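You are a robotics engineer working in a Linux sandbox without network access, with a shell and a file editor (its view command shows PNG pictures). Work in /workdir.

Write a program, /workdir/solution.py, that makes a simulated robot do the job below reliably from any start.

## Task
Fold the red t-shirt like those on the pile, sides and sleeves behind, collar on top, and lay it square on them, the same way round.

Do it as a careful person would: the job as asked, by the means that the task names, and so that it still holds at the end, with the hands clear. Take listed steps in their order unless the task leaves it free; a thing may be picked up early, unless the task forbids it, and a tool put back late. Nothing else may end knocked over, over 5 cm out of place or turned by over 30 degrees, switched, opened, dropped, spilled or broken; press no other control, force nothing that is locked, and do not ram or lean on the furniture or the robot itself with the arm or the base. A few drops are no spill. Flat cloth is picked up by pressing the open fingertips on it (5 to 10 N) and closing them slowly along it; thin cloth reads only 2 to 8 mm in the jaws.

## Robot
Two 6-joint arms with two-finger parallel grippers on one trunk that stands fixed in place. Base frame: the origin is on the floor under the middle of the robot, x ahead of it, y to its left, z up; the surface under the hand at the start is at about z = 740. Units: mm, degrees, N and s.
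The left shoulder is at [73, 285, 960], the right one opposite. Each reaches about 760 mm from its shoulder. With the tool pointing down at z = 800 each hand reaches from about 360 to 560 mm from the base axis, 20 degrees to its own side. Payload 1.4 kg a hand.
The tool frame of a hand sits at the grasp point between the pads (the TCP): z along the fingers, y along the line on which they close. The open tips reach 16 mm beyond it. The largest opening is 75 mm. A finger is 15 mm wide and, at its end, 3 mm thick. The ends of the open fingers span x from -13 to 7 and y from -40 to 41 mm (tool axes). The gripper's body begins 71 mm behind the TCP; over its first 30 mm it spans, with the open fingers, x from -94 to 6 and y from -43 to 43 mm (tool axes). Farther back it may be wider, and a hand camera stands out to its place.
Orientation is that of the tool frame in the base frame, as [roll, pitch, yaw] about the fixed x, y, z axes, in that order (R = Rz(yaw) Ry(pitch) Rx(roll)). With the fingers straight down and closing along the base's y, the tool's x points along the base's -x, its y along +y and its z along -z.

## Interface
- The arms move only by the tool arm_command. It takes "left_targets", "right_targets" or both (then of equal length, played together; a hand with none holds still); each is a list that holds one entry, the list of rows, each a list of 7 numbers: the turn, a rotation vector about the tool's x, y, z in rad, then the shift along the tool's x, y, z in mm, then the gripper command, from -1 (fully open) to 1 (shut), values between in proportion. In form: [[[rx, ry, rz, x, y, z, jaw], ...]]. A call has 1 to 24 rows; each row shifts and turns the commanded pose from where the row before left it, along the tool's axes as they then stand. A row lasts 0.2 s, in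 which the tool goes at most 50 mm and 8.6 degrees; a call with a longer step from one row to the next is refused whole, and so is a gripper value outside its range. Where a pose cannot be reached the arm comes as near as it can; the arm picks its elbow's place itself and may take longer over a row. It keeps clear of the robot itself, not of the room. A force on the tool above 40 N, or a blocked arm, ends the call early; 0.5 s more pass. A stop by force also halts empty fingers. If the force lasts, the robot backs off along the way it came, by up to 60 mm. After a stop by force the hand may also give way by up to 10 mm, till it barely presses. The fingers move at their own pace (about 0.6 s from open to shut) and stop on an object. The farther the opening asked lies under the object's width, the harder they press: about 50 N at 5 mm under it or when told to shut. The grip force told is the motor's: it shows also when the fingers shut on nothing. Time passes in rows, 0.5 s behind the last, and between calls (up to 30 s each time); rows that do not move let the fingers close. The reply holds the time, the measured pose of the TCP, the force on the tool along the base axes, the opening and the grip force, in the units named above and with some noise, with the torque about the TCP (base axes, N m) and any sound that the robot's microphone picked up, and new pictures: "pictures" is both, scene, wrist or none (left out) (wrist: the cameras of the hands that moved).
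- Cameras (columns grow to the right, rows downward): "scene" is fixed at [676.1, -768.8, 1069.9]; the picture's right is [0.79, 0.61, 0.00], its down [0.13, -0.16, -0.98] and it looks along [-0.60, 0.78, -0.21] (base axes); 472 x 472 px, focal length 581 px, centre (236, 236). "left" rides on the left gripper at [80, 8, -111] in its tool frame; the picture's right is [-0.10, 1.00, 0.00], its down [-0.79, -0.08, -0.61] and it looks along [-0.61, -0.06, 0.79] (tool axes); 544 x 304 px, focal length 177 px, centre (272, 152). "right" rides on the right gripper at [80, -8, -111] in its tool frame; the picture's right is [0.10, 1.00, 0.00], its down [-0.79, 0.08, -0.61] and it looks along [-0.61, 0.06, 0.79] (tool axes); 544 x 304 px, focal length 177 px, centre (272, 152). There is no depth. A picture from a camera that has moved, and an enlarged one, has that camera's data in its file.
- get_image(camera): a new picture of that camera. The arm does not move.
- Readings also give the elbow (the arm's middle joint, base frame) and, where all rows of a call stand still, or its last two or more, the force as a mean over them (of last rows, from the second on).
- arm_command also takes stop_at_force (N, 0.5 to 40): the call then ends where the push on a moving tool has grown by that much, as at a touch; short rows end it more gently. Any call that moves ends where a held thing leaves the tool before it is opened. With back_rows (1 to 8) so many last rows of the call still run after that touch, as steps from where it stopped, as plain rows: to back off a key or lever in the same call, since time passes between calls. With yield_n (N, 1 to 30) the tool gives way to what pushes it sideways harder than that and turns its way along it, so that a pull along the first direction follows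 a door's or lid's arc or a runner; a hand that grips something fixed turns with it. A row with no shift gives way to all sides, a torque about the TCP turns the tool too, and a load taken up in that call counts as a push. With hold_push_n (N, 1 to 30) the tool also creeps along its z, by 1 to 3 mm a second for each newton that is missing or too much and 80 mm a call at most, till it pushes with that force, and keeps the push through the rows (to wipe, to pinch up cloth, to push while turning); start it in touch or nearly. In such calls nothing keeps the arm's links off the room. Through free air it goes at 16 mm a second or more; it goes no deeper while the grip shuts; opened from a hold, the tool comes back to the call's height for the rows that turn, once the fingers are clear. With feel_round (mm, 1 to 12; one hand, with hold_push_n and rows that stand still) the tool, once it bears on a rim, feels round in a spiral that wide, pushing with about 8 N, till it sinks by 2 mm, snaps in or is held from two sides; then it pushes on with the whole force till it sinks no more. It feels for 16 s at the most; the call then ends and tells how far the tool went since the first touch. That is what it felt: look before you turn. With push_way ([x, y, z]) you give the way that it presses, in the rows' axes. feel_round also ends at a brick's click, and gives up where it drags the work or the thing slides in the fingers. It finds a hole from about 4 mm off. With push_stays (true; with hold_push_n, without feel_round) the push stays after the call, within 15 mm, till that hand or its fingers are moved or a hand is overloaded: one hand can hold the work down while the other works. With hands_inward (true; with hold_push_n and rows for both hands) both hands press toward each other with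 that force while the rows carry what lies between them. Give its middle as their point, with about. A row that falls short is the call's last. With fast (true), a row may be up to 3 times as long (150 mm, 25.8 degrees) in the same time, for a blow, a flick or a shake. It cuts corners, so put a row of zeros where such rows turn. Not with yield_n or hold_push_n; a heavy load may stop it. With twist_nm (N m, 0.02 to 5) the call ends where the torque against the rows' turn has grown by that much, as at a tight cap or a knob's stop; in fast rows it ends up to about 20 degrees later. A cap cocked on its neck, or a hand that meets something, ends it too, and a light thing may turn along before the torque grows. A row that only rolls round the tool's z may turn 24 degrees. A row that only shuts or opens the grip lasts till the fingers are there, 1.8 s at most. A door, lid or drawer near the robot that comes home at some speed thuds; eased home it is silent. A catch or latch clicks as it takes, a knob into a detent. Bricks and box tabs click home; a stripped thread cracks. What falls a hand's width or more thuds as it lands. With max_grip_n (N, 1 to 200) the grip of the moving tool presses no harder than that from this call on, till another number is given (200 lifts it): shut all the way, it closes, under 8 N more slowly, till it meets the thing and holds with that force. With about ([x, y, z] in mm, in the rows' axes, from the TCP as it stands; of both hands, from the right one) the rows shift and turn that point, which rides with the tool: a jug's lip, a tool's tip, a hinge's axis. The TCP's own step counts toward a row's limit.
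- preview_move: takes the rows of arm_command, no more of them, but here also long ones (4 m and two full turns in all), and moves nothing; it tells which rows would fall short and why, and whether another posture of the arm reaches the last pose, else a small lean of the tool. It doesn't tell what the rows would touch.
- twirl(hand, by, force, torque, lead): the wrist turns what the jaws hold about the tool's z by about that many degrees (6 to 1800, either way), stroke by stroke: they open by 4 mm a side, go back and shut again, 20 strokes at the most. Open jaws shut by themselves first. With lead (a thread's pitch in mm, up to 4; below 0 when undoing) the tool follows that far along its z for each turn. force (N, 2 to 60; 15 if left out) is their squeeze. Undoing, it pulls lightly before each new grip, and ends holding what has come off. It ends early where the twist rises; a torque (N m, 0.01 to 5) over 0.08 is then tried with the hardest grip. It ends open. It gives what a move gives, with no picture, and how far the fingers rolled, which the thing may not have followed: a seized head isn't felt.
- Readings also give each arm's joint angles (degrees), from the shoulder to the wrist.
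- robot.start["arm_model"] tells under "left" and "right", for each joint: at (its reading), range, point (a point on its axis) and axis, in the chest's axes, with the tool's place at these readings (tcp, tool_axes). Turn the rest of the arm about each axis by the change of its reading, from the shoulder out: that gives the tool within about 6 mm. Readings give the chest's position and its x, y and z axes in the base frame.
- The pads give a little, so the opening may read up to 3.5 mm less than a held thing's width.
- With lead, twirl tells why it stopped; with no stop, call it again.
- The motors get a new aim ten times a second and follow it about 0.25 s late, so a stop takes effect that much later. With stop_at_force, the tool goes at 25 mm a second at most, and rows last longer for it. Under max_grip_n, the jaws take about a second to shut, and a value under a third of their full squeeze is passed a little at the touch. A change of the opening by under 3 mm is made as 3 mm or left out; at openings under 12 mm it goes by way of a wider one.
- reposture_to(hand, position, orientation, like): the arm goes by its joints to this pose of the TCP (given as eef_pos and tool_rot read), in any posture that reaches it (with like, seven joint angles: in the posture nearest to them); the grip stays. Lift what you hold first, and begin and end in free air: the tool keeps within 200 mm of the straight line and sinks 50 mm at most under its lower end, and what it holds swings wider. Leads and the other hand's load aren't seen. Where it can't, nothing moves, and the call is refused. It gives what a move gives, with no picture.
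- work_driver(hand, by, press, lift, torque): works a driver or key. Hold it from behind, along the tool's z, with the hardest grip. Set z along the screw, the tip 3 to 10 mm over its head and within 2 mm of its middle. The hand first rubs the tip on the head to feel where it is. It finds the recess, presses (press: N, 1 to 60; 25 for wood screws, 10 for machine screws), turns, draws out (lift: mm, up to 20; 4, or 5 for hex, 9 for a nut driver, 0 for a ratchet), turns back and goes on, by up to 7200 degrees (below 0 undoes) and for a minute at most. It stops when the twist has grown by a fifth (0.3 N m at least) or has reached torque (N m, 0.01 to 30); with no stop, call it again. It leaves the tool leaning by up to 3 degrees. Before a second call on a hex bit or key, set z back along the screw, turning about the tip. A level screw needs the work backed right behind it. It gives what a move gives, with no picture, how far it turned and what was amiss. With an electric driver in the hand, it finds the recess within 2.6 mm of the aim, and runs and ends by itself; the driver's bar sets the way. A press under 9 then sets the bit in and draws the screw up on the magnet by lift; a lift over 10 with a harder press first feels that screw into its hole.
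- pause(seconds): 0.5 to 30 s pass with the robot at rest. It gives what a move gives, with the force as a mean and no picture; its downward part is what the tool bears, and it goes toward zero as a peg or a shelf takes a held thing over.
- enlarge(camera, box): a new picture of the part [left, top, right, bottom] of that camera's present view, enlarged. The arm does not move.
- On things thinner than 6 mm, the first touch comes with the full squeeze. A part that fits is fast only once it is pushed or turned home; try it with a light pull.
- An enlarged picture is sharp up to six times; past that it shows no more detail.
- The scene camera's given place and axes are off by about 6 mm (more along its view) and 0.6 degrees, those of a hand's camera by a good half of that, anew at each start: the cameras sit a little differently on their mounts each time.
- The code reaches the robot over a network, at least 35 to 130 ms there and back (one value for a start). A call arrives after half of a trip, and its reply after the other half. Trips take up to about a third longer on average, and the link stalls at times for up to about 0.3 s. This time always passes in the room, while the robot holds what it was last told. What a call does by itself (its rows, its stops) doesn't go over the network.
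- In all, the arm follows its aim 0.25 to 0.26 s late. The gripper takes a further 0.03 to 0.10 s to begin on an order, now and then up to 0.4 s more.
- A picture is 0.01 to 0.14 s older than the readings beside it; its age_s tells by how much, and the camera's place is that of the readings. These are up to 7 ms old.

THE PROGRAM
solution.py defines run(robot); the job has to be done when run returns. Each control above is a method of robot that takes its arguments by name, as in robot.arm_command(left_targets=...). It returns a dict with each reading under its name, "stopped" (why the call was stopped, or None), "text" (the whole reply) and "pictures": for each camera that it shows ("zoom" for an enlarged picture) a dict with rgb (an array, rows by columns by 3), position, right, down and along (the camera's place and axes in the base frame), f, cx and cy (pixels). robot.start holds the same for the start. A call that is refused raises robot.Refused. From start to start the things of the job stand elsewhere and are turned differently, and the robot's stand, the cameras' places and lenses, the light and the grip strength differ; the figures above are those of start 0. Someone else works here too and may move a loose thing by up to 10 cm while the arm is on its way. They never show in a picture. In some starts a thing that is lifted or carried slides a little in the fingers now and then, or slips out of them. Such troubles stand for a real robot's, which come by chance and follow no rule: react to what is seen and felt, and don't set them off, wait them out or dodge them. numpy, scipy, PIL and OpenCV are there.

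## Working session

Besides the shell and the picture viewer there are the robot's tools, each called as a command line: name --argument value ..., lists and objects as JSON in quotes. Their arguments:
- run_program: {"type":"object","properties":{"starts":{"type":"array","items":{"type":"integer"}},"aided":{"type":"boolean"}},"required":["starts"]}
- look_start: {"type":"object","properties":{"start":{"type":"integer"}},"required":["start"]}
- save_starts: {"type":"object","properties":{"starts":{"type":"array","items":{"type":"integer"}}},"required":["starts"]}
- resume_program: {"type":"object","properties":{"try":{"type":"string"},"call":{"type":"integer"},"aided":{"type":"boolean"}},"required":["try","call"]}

Start 0 reads:
time: 0.0
left_eef_pos: [272.0, -10.8, 986.5]
left_tool_rot: [-179.9, -0.1, 179.8]
left_contact_force: [-0.2, 0.0, -0.5]
left_torque: [0.02, -0.01, 0.0]
left_opening: 74.9
left_grip_force: 0.1
left_joint angles: [50.5, 30.4, 0.0, 64.4, 85.2, 89.8, 50.3]
left_elbow: [158.3, 180.8, 1188.0]
right_eef_pos: [256.5, -376.7, 986.0]
right_tool_rot: [179.8, 0.1, -179.7]
right_contact_force: [-0.7, -0.2, 0.1]
right_torque: [0.01, 0.03, 0.01]
right_opening: 74.9
right_grip_force: 0.1
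right_joint angles: [-17.7, -4.3, 0.0, 107.4, 76.9, 89.8, -18.0]
right_elbow: [60.0, -300.0, 1222.9]
chest position: [-0.1, -0.0, 960.0]
chest axes: [[1.0, 0.0, 0.0], [0.0, 1.0, 0.0], [0.0, 0.0, 1.0]]
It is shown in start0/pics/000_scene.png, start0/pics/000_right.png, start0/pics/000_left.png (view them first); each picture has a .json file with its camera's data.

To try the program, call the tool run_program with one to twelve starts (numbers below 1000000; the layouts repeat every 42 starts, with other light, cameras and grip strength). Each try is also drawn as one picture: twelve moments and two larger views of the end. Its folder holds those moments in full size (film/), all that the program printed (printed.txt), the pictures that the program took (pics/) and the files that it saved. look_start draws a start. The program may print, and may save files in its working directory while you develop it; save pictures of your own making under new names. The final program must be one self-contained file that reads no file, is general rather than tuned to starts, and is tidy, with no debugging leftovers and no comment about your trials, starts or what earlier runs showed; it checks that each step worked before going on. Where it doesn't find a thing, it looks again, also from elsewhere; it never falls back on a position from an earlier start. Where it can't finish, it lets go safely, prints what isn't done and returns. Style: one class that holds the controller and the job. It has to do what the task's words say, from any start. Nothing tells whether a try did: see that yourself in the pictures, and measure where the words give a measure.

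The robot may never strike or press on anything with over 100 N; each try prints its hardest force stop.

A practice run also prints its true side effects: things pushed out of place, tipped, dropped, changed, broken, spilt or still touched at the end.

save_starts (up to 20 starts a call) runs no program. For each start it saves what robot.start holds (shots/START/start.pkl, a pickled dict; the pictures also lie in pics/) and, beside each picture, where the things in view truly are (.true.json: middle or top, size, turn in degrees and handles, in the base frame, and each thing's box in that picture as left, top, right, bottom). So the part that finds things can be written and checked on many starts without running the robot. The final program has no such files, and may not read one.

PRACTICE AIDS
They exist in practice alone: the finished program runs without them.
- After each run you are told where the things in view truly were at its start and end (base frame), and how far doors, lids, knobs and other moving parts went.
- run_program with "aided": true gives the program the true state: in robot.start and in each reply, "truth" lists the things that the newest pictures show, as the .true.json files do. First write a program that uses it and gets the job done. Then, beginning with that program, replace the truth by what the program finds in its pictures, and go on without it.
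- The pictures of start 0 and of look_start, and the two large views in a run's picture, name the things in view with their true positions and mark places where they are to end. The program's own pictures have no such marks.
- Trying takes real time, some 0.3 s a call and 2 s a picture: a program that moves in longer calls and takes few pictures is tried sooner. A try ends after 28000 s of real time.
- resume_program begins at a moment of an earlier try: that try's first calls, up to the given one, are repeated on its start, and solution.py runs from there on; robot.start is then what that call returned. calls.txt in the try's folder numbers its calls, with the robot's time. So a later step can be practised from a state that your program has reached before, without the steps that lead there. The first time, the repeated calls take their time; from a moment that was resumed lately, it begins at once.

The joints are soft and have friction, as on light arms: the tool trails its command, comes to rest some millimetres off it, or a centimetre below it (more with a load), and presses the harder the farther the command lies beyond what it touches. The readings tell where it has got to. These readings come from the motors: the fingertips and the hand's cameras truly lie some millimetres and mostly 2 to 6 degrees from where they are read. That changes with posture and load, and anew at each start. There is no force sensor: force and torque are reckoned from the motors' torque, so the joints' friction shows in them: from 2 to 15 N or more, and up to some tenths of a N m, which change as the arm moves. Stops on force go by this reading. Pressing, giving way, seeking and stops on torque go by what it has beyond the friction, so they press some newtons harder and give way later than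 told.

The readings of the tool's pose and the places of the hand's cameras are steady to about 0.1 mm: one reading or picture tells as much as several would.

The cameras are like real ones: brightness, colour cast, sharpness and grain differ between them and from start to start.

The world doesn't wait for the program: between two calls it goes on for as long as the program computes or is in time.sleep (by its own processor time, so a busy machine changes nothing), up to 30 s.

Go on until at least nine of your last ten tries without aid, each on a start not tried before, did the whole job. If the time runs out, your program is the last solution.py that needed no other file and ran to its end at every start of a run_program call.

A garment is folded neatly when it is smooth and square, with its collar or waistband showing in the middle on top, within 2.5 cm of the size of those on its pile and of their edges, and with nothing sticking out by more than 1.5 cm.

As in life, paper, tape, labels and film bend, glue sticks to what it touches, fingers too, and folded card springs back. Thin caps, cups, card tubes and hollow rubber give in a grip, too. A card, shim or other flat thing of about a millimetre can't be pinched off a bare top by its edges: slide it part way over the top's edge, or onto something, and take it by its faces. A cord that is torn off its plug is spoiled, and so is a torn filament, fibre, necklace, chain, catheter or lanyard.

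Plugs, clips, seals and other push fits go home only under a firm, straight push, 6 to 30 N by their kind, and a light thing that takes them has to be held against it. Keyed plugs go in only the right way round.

```bash
cd /workdir && ls -laR . | head -50 && cat start0/pics/*.json && nproc && python3 -V
```

```text
.:
total 16
drwxr-xr-x  4 agent agent 4096 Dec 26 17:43 .
drwxr-xr-x 22 root  root  4096 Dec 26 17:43 ..
drwxr-xr-x  2 agent agent 4096 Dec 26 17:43 pics
drwxr-xr-x  3 agent agent 4096 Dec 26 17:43 start0

./pics:
total 8
drwxr-xr-x 2 agent agent 4096 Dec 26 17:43 .
drwxr-xr-x 4 agent agent 4096 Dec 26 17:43 ..

./start0:
total 12
drwxr-xr-x 3 agent agent 4096 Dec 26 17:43 .
drwxr-xr-x 4 agent agent 4096 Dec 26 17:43 ..
drwxr-xr-x 2 agent agent 4096 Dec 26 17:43 pics

./start0/pics:
total 792
drwxr-xr-x 2 agent agent   4096 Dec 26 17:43 .
drwxr-xr-x 3 agent agent   4096 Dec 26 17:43 ..
-rw-r--r-- 1 agent agent    196 Jan  1  1970 000_left.json
-rw-r--r-- 1 agent agent 259974 Jan  1  1970 000_left.png
-rw-r--r-- 1 agent agent    196 Jan  1  1970 000_right.json
-rw-r--r-- 1 agent agent 192824 Jan  1  1970 000_right.png
-rw-r--r-- 1 agent agent    196 Jan  1  1970 000_scene.json
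-rw-r--r-- 1 agent agent 327700 Jan  1  1970 000_scene.png
{"position": [192.2, -3.5, 1097.4], "right": [0.0987, 0.9952, -0.0017], "down": [0.7877, -0.077, 0.6113], "along": [0.6082, -0.0617, -0.7914], "f": 177.0, "cx": 272.0, "cy": 152.0, "age_s": 0.027}{"position": [176.4, -384.8, 1095.8], "right": [-0.1045, 0.9945, 0.0026], "down": [0.785, 0.0809, 0.6142], "along": [0.6107, 0.0662, -0.7891], "f": 177.0, "cx": 272.0, "cy": 152.0, "age_s": 0.043}{"position": [676.1, -768.8, 1069.9], "right": [0.7929, 0.6094, 0.0], "down": [0.1254, -0.1632, -0.9786], "along": [-0.5963, 0.7759, -0.2059], "f": 580.8, "cx": 236.0, "cy": 236.0, "age_s": 0.074}2
Python 3.13.15
```

View /workdir/start0/pics/000_scene.png

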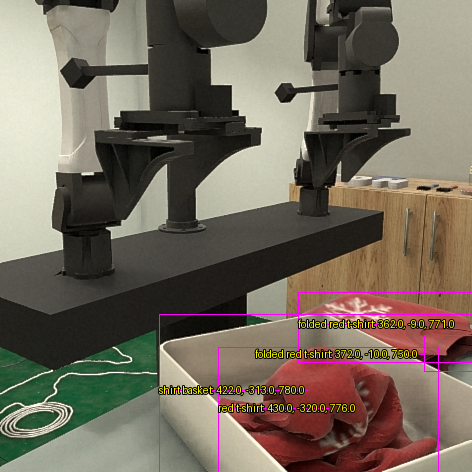

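View /workdir/start0/pics/000_right.png

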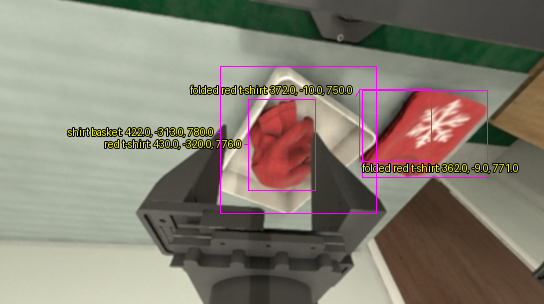

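View /workdir/start0/pics/000_left.png

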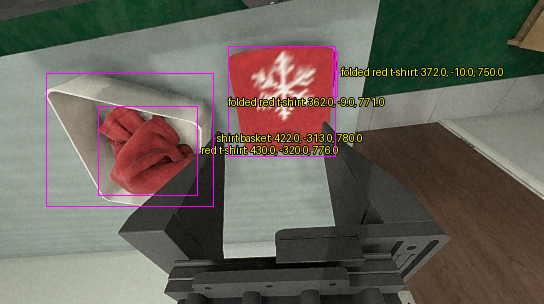

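save_starts --starts '[0,1,2,3,4,5,6,7,8,9,10,11,12,13,14,15,16,17,18,19]'

```text
shots/0: start.pkl, pics/000_scene.true.json, pics/000_right.true.json, pics/000_left.true.json
shots/1: start.pkl, pics/000_scene.true.json, pics/000_right.true.json, pics/000_left.true.json
shots/2: start.pkl, pics/000_scene.true.json, pics/000_right.true.json, pics/000_left.true.json
shots/3: start.pkl, pics/000_scene.true.json, pics/000_right.true.json, pics/000_left.true.json
shots/4: start.pkl, pics/000_scene.true.json, pics/000_right.true.json, pics/000_left.true.json
shots/5: start.pkl, pics/000_scene.true.json, pics/000_right.true.json, pics/000_left.true.json
shots/6: start.pkl, pics/000_scene.true.json, pics/000_right.true.json, pics/000_left.true.json
shots/7: start.pkl, pics/000_scene.true.json, pics/000_right.true.json, pics/000_left.true.json
shots/8: start.pkl, pics/000_scene.true.json, pics/000_right.true.json, pics/000_left.true.json
shots/9: start.pkl, pics/000_scene.true.json, pics/000_right.true.json, pics/000_left.true.json
shots/10: start.pkl, pics/000_scene.true.json, pics/000_right.true.json, pics/000_left.true.json
shots/11: start.pkl, pics/000_scene.true.json, pics/000_right.true.json, pics/000_left.true.json
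shots/12: start.pkl, pics/000_scene.true.json, pics/000_right.true.json, pics/000_left.true.json
shots/13: start.pkl, pics/000_scene.true.json, pics/000_right.true.json, pics/000_left.true.json
shots/14: start.pkl, pics/000_scene.true.json, pics/000_right.true.json, pics/000_left.true.json
shots/15: start.pkl, pics/000_scene.true.json, pics/000_right.true.json, pics/000_left.true.json
shots/16: start.pkl, pics/000_scene.true.json, pics/000_right.true.json, pics/000_left.true.json
shots/17: start.pkl, pics/000_scene.true.json, pics/000_right.true.json, pics/000_left.true.json
shots/18: start.pkl, pics/000_scene.true.json, pics/000_right.true.json, pics/000_left.true.json
shots/19: start.pkl, pics/000_scene.true.json, pics/000_right.true.json, pics/000_left.true.json
```

look_start --start 1

```text
time: 0.0
left_eef_pos: [272.3, -9.3, 987.1]
left_tool_rot: [-179.7, -0.1, 179.9]
left_contact_force: [0.1, -0.3, -0.3]
left_torque: [0.0, 0.01, 0.01]
left_opening: 75.0
left_grip_force: 0.1
left_joint angles: [50.3, 30.0, 0.0, 65.0, 84.9, 89.8, 50.2]
left_elbow: [157.0, 182.9, 1188.9]
right_eef_pos: [260.7, -295.8, 986.0]
right_tool_rot: [179.8, -0.2, 179.9]
right_contact_force: [-0.2, -0.7, 0.3]
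right_torque: [-0.04, -0.01, -0.02]
right_opening: 75.0
right_grip_force: 0.1
right_joint angles: [0.8, -5.8, 0.0, 108.8, 77.2, 89.8, 0.9]
right_elbow: [52.9, -300.2, 1223.0]
chest position: [0.1, -0.0, 959.9]
chest axes: [[1.0, 0.0004, 0.0], [-0.0004, 1.0, 0.0], [0.0, 0.0, 1.0]]
pictures: runs/002_start1/pics/000_scene.png, runs/002_start1/pics/000_right.png, runs/002_start1/pics/000_left.png
```

save_starts --starts '[20,21,22,23,24,25,26,27,28,29,30,31,32,33,34,35,36,37,38,39]'

```text
shots/20: start.pkl, pics/000_scene.true.json, pics/000_right.true.json, pics/000_left.true.json
shots/21: start.pkl, pics/000_scene.true.json, pics/000_right.true.json, pics/000_left.true.json
shots/22: start.pkl, pics/000_scene.true.json, pics/000_right.true.json, pics/000_left.true.json
shots/23: start.pkl, pics/000_scene.true.json, pics/000_right.true.json, pics/000_left.true.json
shots/24: start.pkl, pics/000_scene.true.json, pics/000_right.true.json, pics/000_left.true.json
shots/25: start.pkl, pics/000_scene.true.json, pics/000_right.true.json, pics/000_left.true.json
shots/26: start.pkl, pics/000_scene.true.json, pics/000_right.true.json, pics/000_left.true.json
shots/27: start.pkl, pics/000_scene.true.json, pics/000_right.true.json, pics/000_left.true.json
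shots/28: start.pkl, pics/000_scene.true.json, pics/000_right.true.json, pics/000_left.true.json
shots/29: start.pkl, pics/000_scene.true.json, pics/000_right.true.json, pics/000_left.true.json
shots/30: start.pkl, pics/000_scene.true.json, pics/000_right.true.json, pics/000_left.true.json
shots/31: start.pkl, pics/000_scene.true.json, pics/000_right.true.json, pics/000_left.true.json
shots/32: start.pkl, pics/000_scene.true.json, pics/000_right.true.json, pics/000_left.true.json
shots/33: start.pkl, pics/000_scene.true.json, pics/000_right.true.json, pics/000_left.true.json
shots/34: start.pkl, pics/000_scene.true.json, pics/000_right.true.json, pics/000_left.true.json
shots/35: start.pkl, pics/000_scene.true.json, pics/000_right.true.json, pics/000_left.true.json
shots/36: start.pkl, pics/000_scene.true.json, pics/000_right.true.json, pics/000_left.true.json
shots/37: start.pkl, pics/000_scene.true.json, pics/000_right.true.json, pics/000_left.true.json
shots/38: start.pkl, pics/000_scene.true.json, pics/000_right.true.json, pics/000_left.true.json
shots/39: start.pkl, pics/000_scene.true.json, pics/000_right.true.json, pics/000_left.true.json
```

save_starts --starts '[40,41,42,43]'

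```text
shots/40: start.pkl, pics/000_scene.true.json, pics/000_right.true.json, pics/000_left.true.json
shots/41: start.pkl, pics/000_scene.true.json, pics/000_right.true.json, pics/000_left.true.json
shots/42: start.pkl, pics/000_scene.true.json, pics/000_right.true.json, pics/000_left.true.json
shots/43: start.pkl, pics/000_scene.true.json, pics/000_right.true.json, pics/000_left.true.json
```

```bash
cd /workdir && cat shots/0/pics/*.true.json; echo; python3 -c "
import pickle
d=pickle.load(open('shots/0/start.pkl','rb'))
for k,v in d.items():
    if k=='pictures':
        for c,p in v.items(): print(c,{a:(b.shape if a=='rgb' else b) for a,b in p.items()})
    else: print(k,':',v)
"; pip list 2>/dev/null; free -g; which gcc g++ cc clang
```

```text
{"time_s": 0.0, "things": [{"name": "red t-shirt", "centre": [430.0, -320.0, 776.0], "corners": [[303.0, -314.0, 752.0], [347.0, -391.0, 746.0], [549.0, -297.0, 747.0], [517.0, -248.0, 748.0]], "top_z": 855.0, "own_corners": [[459.0, -246.0, 745.0], [436.0, -315.0, 745.0], [319.0, -323.0, 745.0], [522.0, -302.0, 745.0]], "lies_open": 0.21, "neck": [373.0, -387.0, 749.0], "box": [98, 106, 197, 195]}, {"name": "folded red t-shirt", "centre": [362.0, -9.0, 771.0], "size": [189.0, 229.0, 21.0], "yaw": -94.0, "tilt": 0, "foot_top_z": [761.0, 782.0], "box": [228, 46, 335, 156]}, {"name": "folded red t-shirt", "centre": [372.0, -10.0, 750.0], "size": [189.0, 229.0, 21.0], "yaw": -97.0, "tilt": 0, "foot_top_z": [738.0, 762.0], "box": [332, 51, 337, 96]}, {"name": "shirt basket", "centre": [422.0, -313.0, 780.0], "size": [300.0, 230.0, 80.0], "yaw": 155.0, "tilt": 0, "foot_top_z": [740.0, 820.0], "box": [46, 73, 213, 206]}]}{"time_s": 0.0, "things": [{"name": "red t-shirt", "centre": [430.0, -320.0, 776.0], "corners": [[303.0, -314.0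, 752.0], [347.0, -391.0, 746.0], [549.0, -297.0, 747.0], [517.0, -248.0, 748.0]], "top_z": 855.0, "own_corners": [[459.0, -246.0, 745.0], [436.0, -315.0, 745.0], [319.0, -323.0, 745.0], [522.0, -302.0, 745.0]], "lies_open": 0.21, "neck": [373.0, -387.0, 749.0], "box": [248, 99, 315, 190]}, {"name": "folded red t-shirt", "centre": [362.0, -9.0, 771.0], "size": [189.0, 229.0, 21.0], "yaw": -94.0, "tilt": 0, "foot_top_z": [761.0, 782.0], "box": [362, 90, 487, 177]}, {"name": "folded red t-shirt", "centre": [372.0, -10.0, 750.0], "size": [189.0, 229.0, 21.0], "yaw": -97.0, "tilt": 0, "foot_top_z": [738.0, 762.0], "box": [359, 89, 431, 161]}, {"name": "shirt basket", "centre": [422.0, -313.0, 780.0], "size": [300.0, 230.0, 80.0], "yaw": 155.0, "tilt": 0, "foot_top_z": [740.0, 820.0], "box": [220, 66, 376, 213]}]}{"time_s": 0.0, "things": [{"name": "red t-shirt", "centre": [430.0, -320.0, 776.0], "corners": [[303.0, -314.0, 752.0], [347.0, -391.0, 746.0], [549.0, -297.0, 747.0], [517.0, -248.0, 748.0]], "top_z": 855.0, "own_corners": [[459.0, -246.0, 745.0], [436.0, -315.0, 745.0], [319.0, -323.0, 745.0], [522.0, -302.0, 745.0]], "lies_open": 0.21, "neck": [373.0, -387.0, 749.0], "box": [218, 347, 438, 472]}, {"name": "folded red t-shirt", "centre": [362.0, -9.0, 771.0], "size": [189.0, 229.0, 21.0], "yaw": -94.0, "tilt": 0, "foot_top_z": [761.0, 782.0], "box": [298, 292, 472, 362]}, {"name": "folded red t-shirt", "centre": [372.0, -10.0, 750.0], "size": [189.0, 229.0, 21.0], "yaw": -97.0, "tilt": 0, "foot_top_z": [738.0, 762.0], "box": [424, 335, 472, 371]}, {"name": "shirt basket", "centre": [422.0, -313.0, 780.0], "size": [300.0, 230.0, 80.0], "yaw": 155.0, "tilt": 0, "foot_top_z": [740.0, 820.0], "box": [159, 314, 472, 472]}]}
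stopped : None
text : time: 0.0
left_eef_pos: [272.0, -10.8, 986.5]
left_tool_rot: [-179.9, -0.1, 179.8]
left_contact_force: [-0.2, 0.0, -0.5]
left_torque: [0.02, -0.01, 0.0]
left_opening: 74.9
left_grip_force: 0.1
left_joint angles: [50.5, 30.4, 0.0, 64.4, 85.2, 89.8, 50.3]
left_elbow: [158.3, 180.8, 1188.0]
right_eef_pos: [256.5, -376.7, 986.0]
right_tool_rot: [179.8, 0.1, -179.7]
right_contact_force: [-0.7, -0.2, 0.1]
right_torque: [0.01, 0.03, 0.01]
right_opening: 74.9
right_grip_force: 0.1
right_joint angles: [-17.7, -4.3, 0.0, 107.4, 76.9, 89.8, -18.0]
right_elbow: [60.0, -300.0, 1222.9]
chest position: [-0.1, -0.0, 960.0]
chest axes: [[1.0, 0.0, 0.0], [0.0, 1.0, 0.0], [0.0, 0.0, 1.0]]
time : 0.0
left_eef_pos : [272.0, -10.8, 986.5]
left_tool_rot : [-179.9, -0.1, 179.8]
left_contact_force : [-0.2, 0.0, -0.5]
left_torque : [0.02, -0.01, 0.0]
left_opening : 74.9
left_grip_force : 0.1
left_joint angles : [50.5, 30.4, 0.0, 64.4, 85.2, 89.8, 50.3]
left_elbow : [158.3, 180.8, 1188.0]
right_eef_pos : [256.5, -376.7, 986.0]
right_tool_rot : [179.8, 0.1, -179.7]
right_contact_force : [-0.7, -0.2, 0.1]
right_torque : [0.01, 0.03, 0.01]
right_opening : 74.9
right_grip_force : 0.1
right_joint angles : [-17.7, -4.3, 0.0, 107.4, 76.9, 89.8, -18.0]
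right_elbow : [60.0, -300.0, 1222.9]
chest position : [-0.1, -0.0, 960.0]
chest axes : [[1.0, 0.0, 0.0], [0.0, 1.0, 0.0], [0.0, 0.0, 1.0]]
scene {'position': array([ 676.1, -768.8, 1069.9]), 'right': array([0.7929, 0.6094, 0.    ]), 'down': array([ 0.1254, -0.1632, -0.9786]), 'along': array([-0.5963,  0.7759, -0.2059]), 'f': 580.8, 'cx': 236.0, 'cy': 236.0, 'age_s': 0.074, 'rgb': (472, 472, 3)}
right {'position': array([ 176.4, -384.8, 1095.8]), 'right': array([-0.1045,  0.9945,  0.0026]), 'down': array([0.785 , 0.0809, 0.6142]), 'along': array([ 0.6107,  0.0662, -0.7891]), 'f': 177.0, 'cx': 272.0, 'cy': 152.0, 'age_s': 0.043, 'rgb': (304, 544, 3)}
left {'position': array([ 192.2,   -3.5, 1097.4]), 'right': array([ 0.0987,  0.9952, -0.0017]), 'down': array([ 0.7877, -0.077 ,  0.6113]), 'along': array([ 0.6082, -0.0617, -0.7914]), 'f': 177.0, 'cx': 272.0, 'cy': 152.0, 'age_s': 0.027, 'rgb': (304, 544, 3)}
arm_model : {'left': {'at': [50.47, 30.43, 0.0, 64.4, 85.18, 89.84, 50.31], 'range': [[-148.0, 173.0], [-88.0, 118.0], [0.0, 0.0], [2.0, 175.0], [-88.0, 88.0], [2.0, 178.0], [-118.0, 118.0]], 'point': [[60.0, 300.0, -40.9], [72.7, 284.6, 0.0], [72.7, 284.6, 0.0], [157.8, 181.4, 227.6], [316.4, -10.7, 266.8], [341.6, -41.2, 192.8], [316.4, -10.8, 157.5]], 'axis': [[0.0, 0.0, -1.0], [0.7713, 0.6365, 0.0], [0.0, 0.0, 0.0], [0.7713, 0.6365, 0.0], [0.7713, 0.6365, 0.0], [0.6365, -0.7713, 0.0], [0.0021, 0.0017, 1.0]], 'slides': [False, False, False, False, False, False, False], 'tcp': [272.1, -10.9, 26.6], 'tool_axes': [[-1.0, 0.0028, 0.0021], [0.0028, 1.0, -0.0018], [-0.0021, -0.0017, -1.0]]}, 'right': {'at': [-17.72, -4.31, 0.0, 107.37, 76.92, 89.83, -18.03], 'range': [[-148.0, 173.0], [-88.0, 118.0], [0.0, 0.0], [2.0, 175.0], [-88.0, 88.0], [2.0, 178.0], [-118.0, 118.0]], 'point':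 [[60.0, -300.0, -40.9], [79.1, -306.1, 0.0], [79.1, -306.1, 0.0], [60.1, -300.0, 263.3], [300.4, -376.8, 266.4], [338.0, -388.9, 192.4], [300.5, -376.7, 157.1]], 'axis': [[0.0, 0.0, 1.0], [0.3044, 0.9525, 0.0], [0.0, 0.0, 0.0], [0.3044, 0.9525, 0.0], [0.3044, 0.9525, 0.0], [-0.9525, 0.3044, -0.0004], [0.0013, 0.0028, -1.0]], 'slides': [False, False, False, False, False, False, False], 'tcp': [256.6, -376.6, 26.0], 'tool_axes': [[-1.0, -0.0054, -0.0013], [-0.0054, 1.0, 0.0027], [0.0013, 0.0028, -1.0]]}}
               total        used        free      shared  buff/cache   available
Mem:               3           0           3           0           0           3
Swap:              0           0           0which: no gcc in (/usr/local/sbin:/usr/local/bin:/usr/sbin:/usr/bin:/sbin:/bin)
which: no g++ in (/usr/local/sbin:/usr/local/bin:/usr/sbin:/usr/bin:/sbin:/bin)
which: no cc in (/usr/local/sbin:/usr/local/bin:/usr/sbin:/usr/bin:/sbin:/bin)
which: no clang in (/usr/local/sbin:/usr/local/bin:/usr/sbin:/usr/bin:/sbin:/bin)
```

```bash
cd /workdir && python3 -c "
import numpy, scipy, cv2, PIL
print(numpy.__version__, scipy.__version__, cv2.__version__, PIL.__version__)
import pkgutil
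print([m.name for m in pkgutil.iter_modules() if 'site-packages' in str(m.module_finder)])
"
mkdir -p tools view
cat > tools/ov.py <<'E'
import json,pickle,glob,numpy as np,cv2
for s in range(44):
    T={}
    for c in ['left','right','scene']:
        for t in json.load(open(f'shots/{s}/pics/000_{c}.true.json'))['things']:
            T[(t['name'],tuple(t['centre']))]=t
    d=pickle.load(open(f'shots/{s}/start.pkl','rb'))
    print(s,'L',d['left_eef_pos'],'R',d['right_eef_pos'],'cam',d['pictures']['scene']['position'],d['pictures']['scene']['along'],d['pictures']['scene']['f'],d['pictures']['left']['f'])
    for k,t in T.items():
        print('    ',t['name'],t['centre'],t.get('size'),t.get('yaw'),t.get('foot_top_z'),t.get('lies_open'),t.get('top_z'))
E
python3 tools/ov.py
```

```text
2.3.5 1.16.1 4.12.0 12.3.0
['OpenGL', 'PIL', 'absl', 'etils', 'fsspec', 'glfw', 'importlib_resources', 'mujoco', 'numpy', 'scipy', 'typing_extensions', 'zipp']
0 L [272.0, -10.8, 986.5] R [256.5, -376.7, 986.0] cam [ 676.1 -768.8 1069.9] [-0.5963  0.7759 -0.2059] 580.8 177.0
     red t-shirt [430.0, -320.0, 776.0] None None None 0.21 855.0
     folded red t-shirt [362.0, -9.0, 771.0] [189.0, 229.0, 21.0] -94.0 [761.0, 782.0] None None
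     folded red t-shirt [372.0, -10.0, 750.0] [189.0, 229.0, 21.0] -97.0 [738.0, 762.0] None None
     shirt basket [422.0, -313.0, 780.0] [300.0, 230.0, 80.0] 155.0 [740.0, 820.0] None None
1 L [272.3, -9.3, 987.1] R [260.7, -295.8, 986.0] cam [  -3.6 -757.  1077.7] [ 0.5039  0.8427 -0.1897] 648.4 177.0
     red t-shirt [413.0, -298.0, 776.0] None None None 0.2 854.0
     folded red t-shirt [361.0, -17.0, 771.0] [189.0, 229.0, 21.0] -90.0 [761.0, 782.0] None None
     folded red t-shirt [371.0, -14.0, 750.0] [189.0, 229.0, 21.0] -92.0 [738.0, 762.0] None None
     shirt basket [404.0, -297.0, 780.0] [300.0, 230.0, 80.0] -169.0 [740.0, 820.0] None None
2 L [272.0, -15.3, 986.9] R [301.5, -380.8, 986.1] cam [ 216.7 -840.5 1100.3] [ 0.2243  0.9464 -0.2323] 648.4 177.0
     red t-shirt [456.0, -306.0, 776.0] None None None 0.2 855.0
     folded red t-shirt [368.0, 5.0, 771.0] [189.0, 229.0, 21.0] -89.0 [761.0, 782.0] None None
     folded red t-shirt [378.0, 9.0, 750.0] [189.0, 229.0, 21.0] -91.0 [738.0, 762.0] None None
     shirt basket [446.0, -303.0, 780.0] [300.0, 230.0, 80.0] 179.0 [740.0, 820.0] None None
3 L [271.6, -13.8, 986.8] R [271.0, -284.8, 985.9] cam [  80.2 -798.7 1049.9] [ 0.4388  0.8859 -0.1504] 648.4 177.0
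     red t-shirt [465.0, -320.0, 776.0] None None None 0.21 855.0
     folded red t-shirt [360.0, -21.0, 771.0] [189.0, 229.0, 21.0] -81.0 [761.0, 782.0] None None
     folded red t-shirt [371.0, -9.0, 750.0] [189.0, 229.0, 21.0] -84.0 [738.0, 762.0] None None
     shirt basket [457.0, -314.0, 780.0] [300.0, 230.0, 80.0] 159.0 [740.0, 820.0] None None
4 L [268.2, -33.9, 984.3] R [270.9, -286.9, 986.2] cam [ -46.3 -710.1 1171.2] [ 0.5856  0.7447 -0.3201] 648.4 177.0
     red t-shirt [437.0, -317.0, 776.0] None None None 0.21 855.0
     folded red t-shirt [355.0, -13.0, 771.0] [189.0, 229.0, 21.0] -96.0 [761.0, 782.0] None None
     folded red t-shirt [365.0, -16.0, 750.0] [189.0, 229.0, 21.0] -99.0 [738.0, 762.0] None None
     shirt basket [428.0, -313.0, 780.0] [300.0, 230.0, 80.0] 173.0 [740.0, 820.0] None None
5 L [271.0, -7.7, 987.4] R [335.2, -356.9, 986.1] cam [-259.9 -503.  1191.2] [ 0.8176  0.442  -0.3691] 648.4 177.0
     red t-shirt [416.0, -349.0, 776.0] None None None 0.21 854.0
     shirt basket [406.0, -348.0, 780.0] [300.0, 230.0, 80.0] -166.0 [740.0, 820.0] None None
     folded red t-shirt [357.0, -35.0, 771.0] [189.0, 229.0, 21.0] -78.0 [761.0, 782.0] None None
     folded red t-shirt [367.0, -22.0, 750.0] [189.0, 229.0, 21.0] -81.0 [738.0, 762.0] None None
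6 L [305.3, 301.3, 985.7] R [294.7, -441.6, 986.0] cam [-267.6 -539.3 1280.7] [ 0.7576  0.5088 -0.4089] 491.6 177.0
     red t-shirt [417.0, -299.0, 776.0] None None None 0.21 854.0
     shirt basket [408.0, -294.0, 780.0] [300.0, 230.0, 80.0] 171.0 [740.0, 820.0] None None
     folded red t-shirt [358.0, -30.0, 771.0] [189.0, 229.0, 21.0] -89.0 [761.0, 782.0] None None
     folded red t-shirt [368.0, -26.0, 750.0] [189.0, 229.0, 21.0] -92.0 [738.0, 762.0] None None
7 L [305.2, 300.5, 985.7] R [282.7, -405.1, 986.2] cam [-310.4 -381.4 1276.6] [ 0.8217  0.3591 -0.4426] 444.3 177.0
     red t-shirt [448.0, -340.0, 776.0] None None None 0.21 855.0
     shirt basket [439.0, -336.0, 780.0] [300.0, 230.0, 80.0] 173.0 [740.0, 820.0] None None
     folded red t-shirt [348.0, -7.0, 771.0] [189.0, 229.0, 21.0] -85.0 [761.0, 782.0] None None
     folded red t-shirt [360.0, 1.0, 750.0] [189.0, 229.0, 21.0] -87.0 [738.0, 762.0] None None
8 L [306.1, 300.0, 985.8] R [260.8, -297.6, 986.4] cam [ 816.4 -681.7 1082.4] [-0.7518  0.6182 -0.2294] 578.8 177.0
     red t-shirt [457.0, -334.0, 776.0] None None None 0.21 855.0
     shirt basket [449.0, -328.0, 780.0] [300.0, 230.0, 80.0] 162.0 [740.0, 820.0] None None
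     folded red t-shirt [346.0, -44.0, 771.0] [189.0, 229.0, 21.0] -93.0 [761.0, 782.0] None None
     folded red t-shirt [356.0, -44.0, 750.0] [189.0, 229.0, 21.0] -95.0 [738.0, 762.0] None None
9 L [272.2, -12.7, 987.3] R [254.2, -300.0, 986.0] cam [ -61.9 -649.8 1217.1] [ 0.6231  0.6832 -0.3807] 648.4 177.0
     red t-shirt [454.0, -301.0, 776.0] None None None 0.21 854.0
     folded red t-shirt [349.0, -31.0, 771.0] [189.0, 229.0, 21.0] -92.0 [761.0, 782.0] None None
     folded red t-shirt [359.0, -30.0, 750.0] [189.0, 229.0, 21.0] -95.0 [738.0, 762.0] None None
     shirt basket [444.0, -300.0, 780.0] [300.0, 230.0, 80.0] -169.0 [740.0, 820.0] None None
10 L [306.4, 300.0, 985.8] R [315.3, -396.7, 986.2] cam [-314.9 -463.9 1108.7] [ 0.8581  0.4732 -0.1992] 472.7 177.0
     red t-shirt [445.0, -310.0, 776.0] None None None 0.21 854.0
     shirt basket [435.0, -308.0, 780.0] [300.0, 230.0, 80.0] -177.0 [740.0, 820.0] None None
     folded red t-shirt [354.0, -7.0, 771.0] [189.0, 229.0, 21.0] -96.0 [761.0, 782.0] None None
     folded red t-shirt [364.0, -9.0, 750.0] [189.0, 229.0, 21.0] -98.0 [738.0, 762.0] None None
11 L [269.6, -37.3, 986.6] R [263.6, -292.7, 1023.2] cam [ 776.6 -692.  1110.1] [-0.6755  0.6839 -0.2756] 593.7 177.0
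     red t-shirt [433.0, -331.0, 776.0] None None None 0.2 854.0
     folded red t-shirt [359.0, -45.0, 771.0] [189.0, 229.0, 21.0] -88.0 [761.0, 782.0] None None
     folded red t-shirt [369.0, -40.0, 750.0] [189.0, 229.0, 21.0] -90.0 [738.0, 762.0] None None
     shirt basket [424.0, -331.0, 780.0] [300.0, 230.0, 80.0] -158.0 [740.0, 820.0] None None
12 L [271.0, -28.6, 987.9] R [289.1, -397.9, 986.3] cam [ 748.4  303.6 1107.9] [-0.622  -0.7518 -0.2189] 648.4 177.0
     red t-shirt [463.0, -308.0, 776.0] None None None 0.21 855.0
     folded red t-shirt [340.0, 11.0, 771.0] [189.0, 229.0, 21.0] -91.0 [761.0, 782.0] None None
     folded red t-shirt [350.0, 13.0, 750.0] [189.0, 229.0, 21.0] -94.0 [738.0, 762.0] None None
     shirt basket [455.0, -302.0, 780.0] [300.0, 230.0, 80.0] 162.0 [740.0, 820.0] None None
13 L [305.8, 301.4, 986.9] R [289.2, -333.4, 986.0] cam [ 840.9 -570.6 1263.6] [-0.7323  0.4598 -0.5023] 648.4 177.0
     red t-shirt [436.0, -325.0, 776.0] None None None 0.21 855.0
     shirt basket [427.0, -321.0, 780.0] [300.0, 230.0, 80.0] 177.0 [740.0, 820.0] None None
     folded red t-shirt [369.0, -3.0, 771.0] [189.0, 229.0, 21.0] -89.0 [761.0, 782.0] None None
     folded red t-shirt [379.0, 0.0, 750.0] [189.0, 229.0, 21.0] -92.0 [738.0, 762.0] None None
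14 L [270.9, -23.4, 986.8] R [310.7, -395.4, 986.1] cam [  43.5 -801.2 1176.8] [ 0.451   0.8236 -0.344 ] 648.4 177.0
     red t-shirt [423.0, -359.0, 776.0] None None None 0.21 855.0
     folded red t-shirt [362.0, -44.0, 771.0] [189.0, 229.0, 21.0] -96.0 [761.0, 782.0] None None
     shirt basket [414.0, -355.0, 780.0] [300.0, 230.0, 80.0] 176.0 [740.0, 820.0] None None
     folded red t-shirt [372.0, -46.0, 750.0] [189.0, 229.0, 21.0] -99.0 [738.0, 762.0] None None
15 L [273.8, -0.8, 987.4] R [269.1, -345.3, 986.3] cam [ 750.7 -703.2 1096.6] [-0.6646  0.703  -0.2532] 586.4 177.0
     red t-shirt [440.0, -311.0, 776.0] None None None 0.21 855.0
     folded red t-shirt [360.0, -29.0, 771.0] [189.0, 229.0, 21.0] -96.0 [761.0, 782.0] None None
     folded red t-shirt [370.0, -32.0, 750.0] [189.0, 229.0, 21.0] -98.0 [738.0, 762.0] None None
     shirt basket [432.0, -306.0, 780.0] [300.0, 230.0, 80.0] 171.0 [740.0, 820.0] None None
16 L [272.4, -3.3, 986.9] R [298.0, -363.5, 986.3] cam [ 810.7 -590.3 1224.8] [-0.7124  0.5244 -0.4664] 648.4 177.0
     red t-shirt [442.0, -307.0, 776.0] None None None 0.2 855.0
     folded red t-shirt [359.0, -51.0, 771.0] [189.0, 229.0, 21.0] -85.0 [761.0, 782.0] None None
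     folded red t-shirt [371.0, -43.0, 750.0] [189.0, 229.0, 21.0] -87.0 [738.0, 762.0] None None
     shirt basket [432.0, -304.0, 780.0] [300.0, 230.0, 80.0] -176.0 [740.0, 820.0] None None
17 L [271.2, -5.8, 987.7] R [227.1, -353.8, 1027.1] cam [ 130.5 -838.6 1060.4] [ 0.3211  0.9314 -0.1715] 648.4 177.0
     red t-shirt [423.0, -329.0, 776.0] None None None 0.2 854.0
     folded red t-shirt [368.0, -21.0, 771.0] [189.0, 229.0, 21.0] -86.0 [761.0, 782.0] None None
     folded red t-shirt [380.0, -14.0, 750.0] [189.0, 229.0, 21.0] -88.0 [738.0, 762.0] None None
     shirt basket [414.0, -329.0, 780.0] [300.0, 230.0, 80.0] -158.0 [740.0, 820.0] None None
18 L [267.9, -33.7, 986.7] R [305.0, -340.5, 986.2] cam [ 755.4 -685.6 1052.3] [-0.6933  0.7001 -0.1709] 594.6 177.0
     red t-shirt [435.0, -262.0, 776.0] None None None 0.2 855.0
     folded red t-shirt [346.0, 3.0, 771.0] [189.0, 229.0, 21.0] -88.0 [761.0, 782.0] None None
     folded red t-shirt [357.0, 8.0, 750.0] [189.0, 229.0, 21.0] -91.0 [738.0, 762.0] None None
     shirt basket [425.0, -259.0, 780.0] [300.0, 230.0, 80.0] -179.0 [740.0, 820.0] None None
19 L [272.6, -22.8, 987.2] R [305.8, -324.7, 1017.0] cam [ 823.1  252.9 1146.4] [-0.7348 -0.6249 -0.2637] 648.4 177.0
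     red t-shirt [417.0, -305.0, 776.0] None None None 0.2 855.0
     folded red t-shirt [359.0, 11.0, 771.0] [189.0, 229.0, 21.0] -89.0 [761.0, 782.0] None None
     folded red t-shirt [369.0, 15.0, 750.0] [189.0, 229.0, 21.0] -92.0 [738.0, 762.0] None None
     shirt basket [407.0, -304.0, 780.0] [300.0, 230.0, 80.0] -170.0 [740.0, 820.0] None None
20 L [270.4, -5.7, 985.6] R [311.7, -365.3, 986.4] cam [ 835.1 -599.6 1118.5] [-0.7867  0.5471 -0.2862] 606.2 177.0
     red t-shirt [422.0, -310.0, 776.0] None None None 0.21 854.0
     folded red t-shirt [338.0, 2.0, 771.0] [189.0, 229.0, 21.0] -90.0 [761.0, 782.0] None None
     shirt basket [412.0, -309.0, 780.0] [300.0, 230.0, 80.0] -164.0 [740.0, 820.0] None None
     folded red t-shirt [348.0, 5.0, 750.0] [189.0, 229.0, 21.0] -92.0 [738.0, 762.0] None None
21 L [270.2, -34.9, 986.6] R [307.4, -371.2, 986.4] cam [ 863.3 -599.1 1071.2] [-0.8193  0.5359 -0.2039] 594.8 177.0
     red t-shirt [408.0, -347.0, 776.0] None None None 0.21 855.0
     folded red t-shirt [364.0, -70.0, 771.0] [189.0, 229.0, 21.0] -84.0 [761.0, 782.0] None None
     shirt basket [399.0, -343.0, 780.0] [300.0, 230.0, 80.0] 173.0 [740.0, 820.0] None None
     folded red t-shirt [376.0, -61.0, 750.0] [189.0, 229.0, 21.0] -86.0 [738.0, 762.0] None None
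22 L [273.3, -4.9, 987.3] R [287.3, -326.8, 986.0] cam [ 842.8  290.6 1080.9] [-0.739  -0.6532 -0.1648] 648.4 177.0
     red t-shirt [415.0, -337.0, 776.0] None None None 0.21 855.0
     folded red t-shirt [343.0, -64.0, 771.0] [189.0, 229.0, 21.0] -85.0 [761.0, 782.0] None None
     folded red t-shirt [355.0, -57.0, 750.0] [189.0, 229.0, 21.0] -88.0 [738.0, 762.0] None None
     shirt basket [407.0, -332.0, 780.0] [300.0, 230.0, 80.0] 167.0 [740.0, 820.0] None None
23 L [270.6, -28.3, 986.4] R [298.4, -334.4, 1029.7] cam [ -34.3 -723.2 1108.2] [ 0.5929  0.7725 -0.2274] 648.4 177.0
     red t-shirt [466.0, -315.0, 776.0] None None None 0.2 854.0
     folded red t-shirt [347.0, -8.0, 771.0] [189.0, 229.0, 21.0] -92.0 [761.0, 782.0] None None
     folded red t-shirt [357.0, -7.0, 750.0] [189.0, 229.0, 21.0] -95.0 [738.0, 762.0] None None
     shirt basket [456.0, -316.0, 780.0] [300.0, 230.0, 80.0] -159.0 [740.0, 820.0] None None
24 L [272.5, -11.7, 987.5] R [289.4, -397.6, 985.9] cam [  96.8 -817.9 1185.5] [ 0.3673  0.8418 -0.3955] 648.4 177.0
     red t-shirt [423.0, -358.0, 776.0] None None None 0.2 855.0
     folded red t-shirt [356.0, -27.0, 771.0] [189.0, 229.0, 21.0] -93.0 [761.0, 782.0] None None
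     folded red t-shirt [366.0, -27.0, 750.0] [189.0, 229.0, 21.0] -95.0 [738.0, 762.0] None None
     shirt basket [413.0, -357.0, 780.0] [300.0, 230.0, 80.0] -169.0 [740.0, 820.0] None None
25 L [273.7, -3.6, 987.0] R [251.6, -302.6, 986.1] cam [ -227.3 -1018.6  1096.3] [ 0.5553  0.8193 -0.1428] 648.4 177.0
     red t-shirt [429.0, -284.0, 776.0] None None None 0.2 854.0
     folded red t-shirt [359.0, -10.0, 771.0] [189.0, 229.0, 21.0] -84.0 [761.0, 782.0] None None
     folded red t-shirt [371.0, -1.0, 750.0] [189.0, 229.0, 21.0] -86.0 [738.0, 762.0] None None
     shirt basket [420.0, -283.0, 780.0] [300.0, 230.0, 80.0] -169.0 [740.0, 820.0] None None
26 L [306.3, 301.0, 985.8] R [269.3, -351.9, 986.2] cam [  41.  -729.7 1168. ] [ 0.4436  0.8141 -0.3747] 648.4 177.0
     red t-shirt [434.0, -308.0, 776.0] None None None 0.21 855.0
     shirt basket [426.0, -303.0, 780.0] [300.0, 230.0, 80.0] 164.0 [740.0, 820.0] None None
     folded red t-shirt [361.0, -13.0, 771.0] [189.0, 229.0, 21.0] -87.0 [761.0, 782.0] None None
     folded red t-shirt [372.0, -7.0, 750.0] [189.0, 229.0, 21.0] -89.0 [738.0, 762.0] None None
27 L [307.1, 301.6, 1024.5] R [259.8, -296.0, 1024.4] cam [ 838.8  622.8 1129. ] [-0.6368 -0.7503 -0.1774] 574.1 177.0
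     red t-shirt [459.0, -307.0, 776.0] None None None 0.21 855.0
     shirt basket [450.0, -305.0, 780.0] [300.0, 230.0, 80.0] -173.0 [740.0, 820.0] None None
     folded red t-shirt [357.0, -8.0, 771.0] [189.0, 229.0, 21.0] -100.0 [761.0, 782.0] None None
     folded red t-shirt [366.0, -11.0, 750.0] [189.0, 229.0, 21.0] -102.0 [738.0, 762.0] None None
28 L [305.9, 301.0, 986.0] R [265.4, -337.4, 986.1] cam [ 101.  -810.6 1077.5] [ 0.3893  0.898  -0.2051] 628.7 177.0
     red t-shirt [435.0, -354.0, 776.0] None None None 0.21 855.0
     shirt basket [425.0, -352.0, 780.0] [300.0, 230.0, 80.0] -175.0 [740.0, 820.0] None None
     folded red t-shirt [350.0, -20.0, 771.0] [189.0, 229.0, 21.0] -92.0 [761.0, 782.0] None None
     folded red t-shirt [360.0, -19.0, 750.0] [189.0, 229.0, 21.0] -94.0 [738.0, 762.0] None None
29 L [273.6, -38.6, 986.4] R [247.5, -337.5, 985.9] cam [ 739.1 -659.7 1180.4] [-0.663   0.6359 -0.3951] 631.8 177.0
     red t-shirt [398.0, -322.0, 776.0] None None None 0.21 855.0
     folded red t-shirt [372.0, -16.0, 771.0] [189.0, 229.0, 21.0] -86.0 [761.0, 782.0] None None
     folded red t-shirt [385.0, -10.0, 750.0] [189.0, 229.0, 21.0] -89.0 [738.0, 762.0] None None
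     shirt basket [388.0, -319.0, 780.0] [300.0, 230.0, 80.0] -178.0 [740.0, 820.0] None None
30 L [269.5, -33.6, 986.2] R [276.0, -356.9, 986.2] cam [ 875.3  194.5 1136.8] [-0.7803 -0.571  -0.2551] 648.4 177.0
     red t-shirt [444.0, -332.0, 776.0] None None None 0.2 855.0
     folded red t-shirt [362.0, -36.0, 771.0] [189.0, 229.0, 21.0] -83.0 [761.0, 782.0] None None
     folded red t-shirt [373.0, -27.0, 750.0] [189.0, 229.0, 21.0] -86.0 [738.0, 762.0] None None
     shirt basket [434.0, -332.0, 780.0] [300.0, 230.0, 80.0] -161.0 [740.0, 820.0] None None
31 L [273.6, -4.8, 986.9] R [297.0, -427.1, 1030.8] cam [ 170.  -856.2 1062.3] [ 0.3184  0.9321 -0.1729] 648.4 177.0
     red t-shirt [465.0, -341.0, 776.0] None None None 0.21 854.0
     folded red t-shirt [354.0, -16.0, 771.0] [189.0, 229.0, 21.0] -95.0 [761.0, 782.0] None None
     folded red t-shirt [364.0, -18.0, 750.0] [189.0, 229.0, 21.0] -98.0 [738.0, 762.0] None None
     shirt basket [457.0, -335.0, 780.0] [300.0, 230.0, 80.0] 158.0 [740.0, 820.0] None None
32 L [304.6, 300.2, 986.0] R [300.3, -321.6, 986.1] cam [ 207.3 -787.4 1156.3] [ 0.2546  0.9048 -0.3415] 640.6 177.0
     red t-shirt [451.0, -322.0, 776.0] None None None 0.21 854.0
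     shirt basket [441.0, -320.0, 780.0] [300.0, 230.0, 80.0] -172.0 [740.0, 820.0] None None
     folded red t-shirt [347.0, 2.0, 771.0] [189.0, 229.0, 21.0] -85.0 [761.0, 782.0] None None
     folded red t-shirt [359.0, 10.0, 750.0] [189.0, 229.0, 21.0] -87.0 [738.0, 762.0] None None
33 L [271.5, -18.9, 986.9] R [310.9, -431.4, 985.9] cam [ 794.7 -575.9 1182.7] [-0.7779  0.4913 -0.3918] 644.6 177.0
     red t-shirt [389.0, -297.0, 776.0] None None None 0.2 855.0
     folded red t-shirt [349.0, -28.0, 771.0] [189.0, 229.0, 21.0] -86.0 [761.0, 782.0] None None
     folded red t-shirt [361.0, -21.0, 750.0] [189.0, 229.0, 21.0] -88.0 [738.0, 762.0] None None
     shirt basket [380.0, -295.0, 780.0] [300.0, 230.0, 80.0] -176.0 [740.0, 820.0] None None
34 L [271.1, -27.4, 987.4] R [322.8, -422.8, 986.1] cam [-533.7 -679.1 1179.2] [ 0.8638  0.4581 -0.2097] 648.4 177.0
     red t-shirt [453.0, -323.0, 776.0] None None None 0.2 855.0
     folded red t-shirt [358.0, -9.0, 771.0] [189.0, 229.0, 21.0] -93.0 [761.0, 782.0] None None
     folded red t-shirt [368.0, -9.0, 750.0] [189.0, 229.0, 21.0] -95.0 [738.0, 762.0] None None
     shirt basket [444.0, -318.0, 780.0] [300.0, 230.0, 80.0] 165.0 [740.0, 820.0] None None
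35 L [273.1, -8.3, 987.5] R [324.1, -366.4, 986.4] cam [ 794.2  310.3 1059.2] [-0.6948 -0.705  -0.1425] 648.4 177.0
     red t-shirt [425.0, -319.0, 776.0] None None None 0.2 854.0
     folded red t-shirt [364.0, -43.0, 771.0] [189.0, 229.0, 21.0] -83.0 [761.0, 782.0] None None
     shirt basket [416.0, -317.0, 780.0] [300.0, 230.0, 80.0] -178.0 [740.0, 820.0] None None
     folded red t-shirt [375.0, -33.0, 750.0] [189.0, 229.0, 21.0] -85.0 [738.0, 762.0] None None
36 L [306.7, 300.3, 1028.7] R [235.5, -313.4, 1029.2] cam [-281.7 -471.8 1161.9] [ 0.7824  0.5327 -0.3226] 565.0 177.0
     red t-shirt [416.0, -276.0, 776.0] None None None 0.21 855.0
     shirt basket [407.0, -272.0, 780.0] [300.0, 230.0, 80.0] 176.0 [740.0, 820.0] None None
     folded red t-shirt [361.0, 0.0, 771.0] [189.0, 229.0, 21.0] -91.0 [761.0, 782.0] None None
     folded red t-shirt [371.0, 3.0, 750.0] [189.0, 229.0, 21.0] -93.0 [738.0, 762.0] None None
37 L [272.2, -8.1, 987.1] R [280.1, -362.2, 986.1] cam [ 809.8 -651.4 1196.1] [-0.6963  0.58   -0.4228] 641.0 177.0
     red t-shirt [463.0, -329.0, 776.0] None None None 0.21 855.0
     folded red t-shirt [357.0, -12.0, 771.0] [189.0, 229.0, 21.0] -81.0 [761.0, 782.0] None None
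     folded red t-shirt [368.0, 0.0, 750.0] [189.0, 229.0, 21.0] -83.0 [738.0, 762.0] None None
     shirt basket [454.0, -327.0, 780.0] [300.0, 230.0, 80.0] -177.0 [740.0, 820.0] None None
38 L [270.7, -33.4, 987.2] R [263.9, -401.0, 985.7] cam [-616.5 -497.5 1124.6] [ 0.9447  0.2884 -0.1559] 648.4 177.0
     red t-shirt [450.0, -309.0, 776.0] None None None 0.21 855.0
     folded red t-shirt [347.0, -21.0, 771.0] [189.0, 229.0, 21.0] -84.0 [761.0, 782.0] None None
     folded red t-shirt [359.0, -12.0, 750.0] [189.0, 229.0, 21.0] -86.0 [738.0, 762.0] None None
     shirt basket [440.0, -309.0, 780.0] [300.0, 230.0, 80.0] -165.0 [740.0, 820.0] None None
39 L [273.0, -20.1, 987.1] R [253.2, -358.2, 986.0] cam [ 844.9 -513.1 1155.7] [-0.8275  0.4422 -0.3461] 629.5 177.0
     red t-shirt [391.0, -300.0, 776.0] None None None 0.2 855.0
     folded red t-shirt [347.0, -18.0, 771.0] [189.0, 229.0, 21.0] -86.0 [761.0, 782.0] None None
     folded red t-shirt [359.0, -11.0, 750.0] [189.0, 229.0, 21.0] -88.0 [738.0, 762.0] None None
     shirt basket [382.0, -297.0, 780.0] [300.0, 230.0, 80.0] -174.0 [740.0, 820.0] None None
40 L [272.4, -14.3, 986.8] R [262.9, -292.9, 1012.9] cam [-127.5 -719.  1107.8] [ 0.6548  0.7206 -0.228 ] 648.4 177.0
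     red t-shirt [393.0, -348.0, 776.0] None None None 0.2 855.0
     folded red t-shirt [352.0, 2.0, 771.0] [189.0, 229.0, 21.0] -93.0 [761.0, 782.0] None None
     folded red t-shirt [362.0, 3.0, 750.0] [189.0, 229.0, 21.0] -95.0 [738.0, 762.0] None None
     shirt basket [383.0, -345.0, 780.0] [300.0, 230.0, 80.0] -180.0 [740.0, 820.0] None None
41 L [270.9, -21.9, 987.0] R [315.3, -428.7, 986.1] cam [ 867.1   66.  1131.8] [-0.868  -0.4158 -0.2714] 648.4 177.0
     red t-shirt [398.0, -325.0, 776.0] None None None 0.21 855.0
     folded red t-shirt [350.0, 4.0, 771.0] [189.0, 229.0, 21.0] -92.0 [761.0, 782.0] None None
     folded red t-shirt [360.0, 4.0, 750.0] [189.0, 229.0, 21.0] -95.0 [738.0, 762.0] None None
     shirt basket [388.0, -322.0, 780.0] [300.0, 230.0, 80.0] -177.0 [740.0, 820.0] None None
42 L [305.4, 300.0, 986.1] R [312.2, -326.5, 986.3] cam [  -40.5 -1039.1  1349.6] [ 0.3643  0.8339 -0.4145] 648.4 177.0
     red t-shirt [430.0, -320.0, 776.0] None None None 0.21 855.0
     shirt basket [422.0, -313.0, 780.0] [300.0, 230.0, 80.0] 155.0 [740.0, 820.0] None None
     folded red t-shirt [362.0, -9.0, 771.0] [189.0, 229.0, 21.0] -94.0 [761.0, 782.0] None None
     folded red t-shirt [372.0, -10.0, 750.0] [189.0, 229.0, 21.0] -97.0 [738.0, 762.0] None None
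43 L [306.9, 300.1, 986.0] R [263.0, -349.2, 986.1] cam [ 118.9 -768.8 1109.3] [ 0.3348  0.9065 -0.2573] 637.2 177.0
     red t-shirt [413.0, -298.0, 776.0] None None None 0.2 854.0
     shirt basket [404.0, -297.0, 780.0] [300.0, 230.0, 80.0] -169.0 [740.0, 820.0] None None
     folded red t-shirt [361.0, -17.0, 771.0] [189.0, 229.0, 21.0] -90.0 [761.0, 782.0] None None
     folded red t-shirt [371.0, -14.0, 750.0] [189.0, 229.0, 21.0] -92.0 [738.0, 762.0] None None
```

```bash
cd /workdir && cat > tools/mont.py <<'E'
import pickle,numpy as np,cv2,sys
def mont(ims,cols):
    h=max(i.shape[0] for i in ims);w=max(i.shape[1] for i in ims)
    rows=(len(ims)+cols-1)//cols
    o=np.zeros((rows*h,cols*w,3),np.uint8)
    for k,i in enumerate(ims):
        o[k//cols*h:k//cols*h+i.shape[0],k%cols*w:k%cols*w+i.shape[1]]=i
    return o
if __name__=='__main__':
  for c in ['left','right','scene']:
    ims=[]
    for s in range(12):
        d=pickle.load(open(f'shots/{s}/start.pkl','rb'))
        im=d['pictures'][c]['rgb'][:,:,::-1].copy()
        cv2.putText(im,str(s),(5,20),0,0.7,(0,255,255),2)
        ims.append(im)
    cv2.imwrite(f'view/m_{c}.jpg',mont(ims,3 if c!='scene' else 4))
E
python3 tools/mont.py; python3 -c "import mujoco; print(mujoco.__version__)"
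```

```text
3.10.0
```

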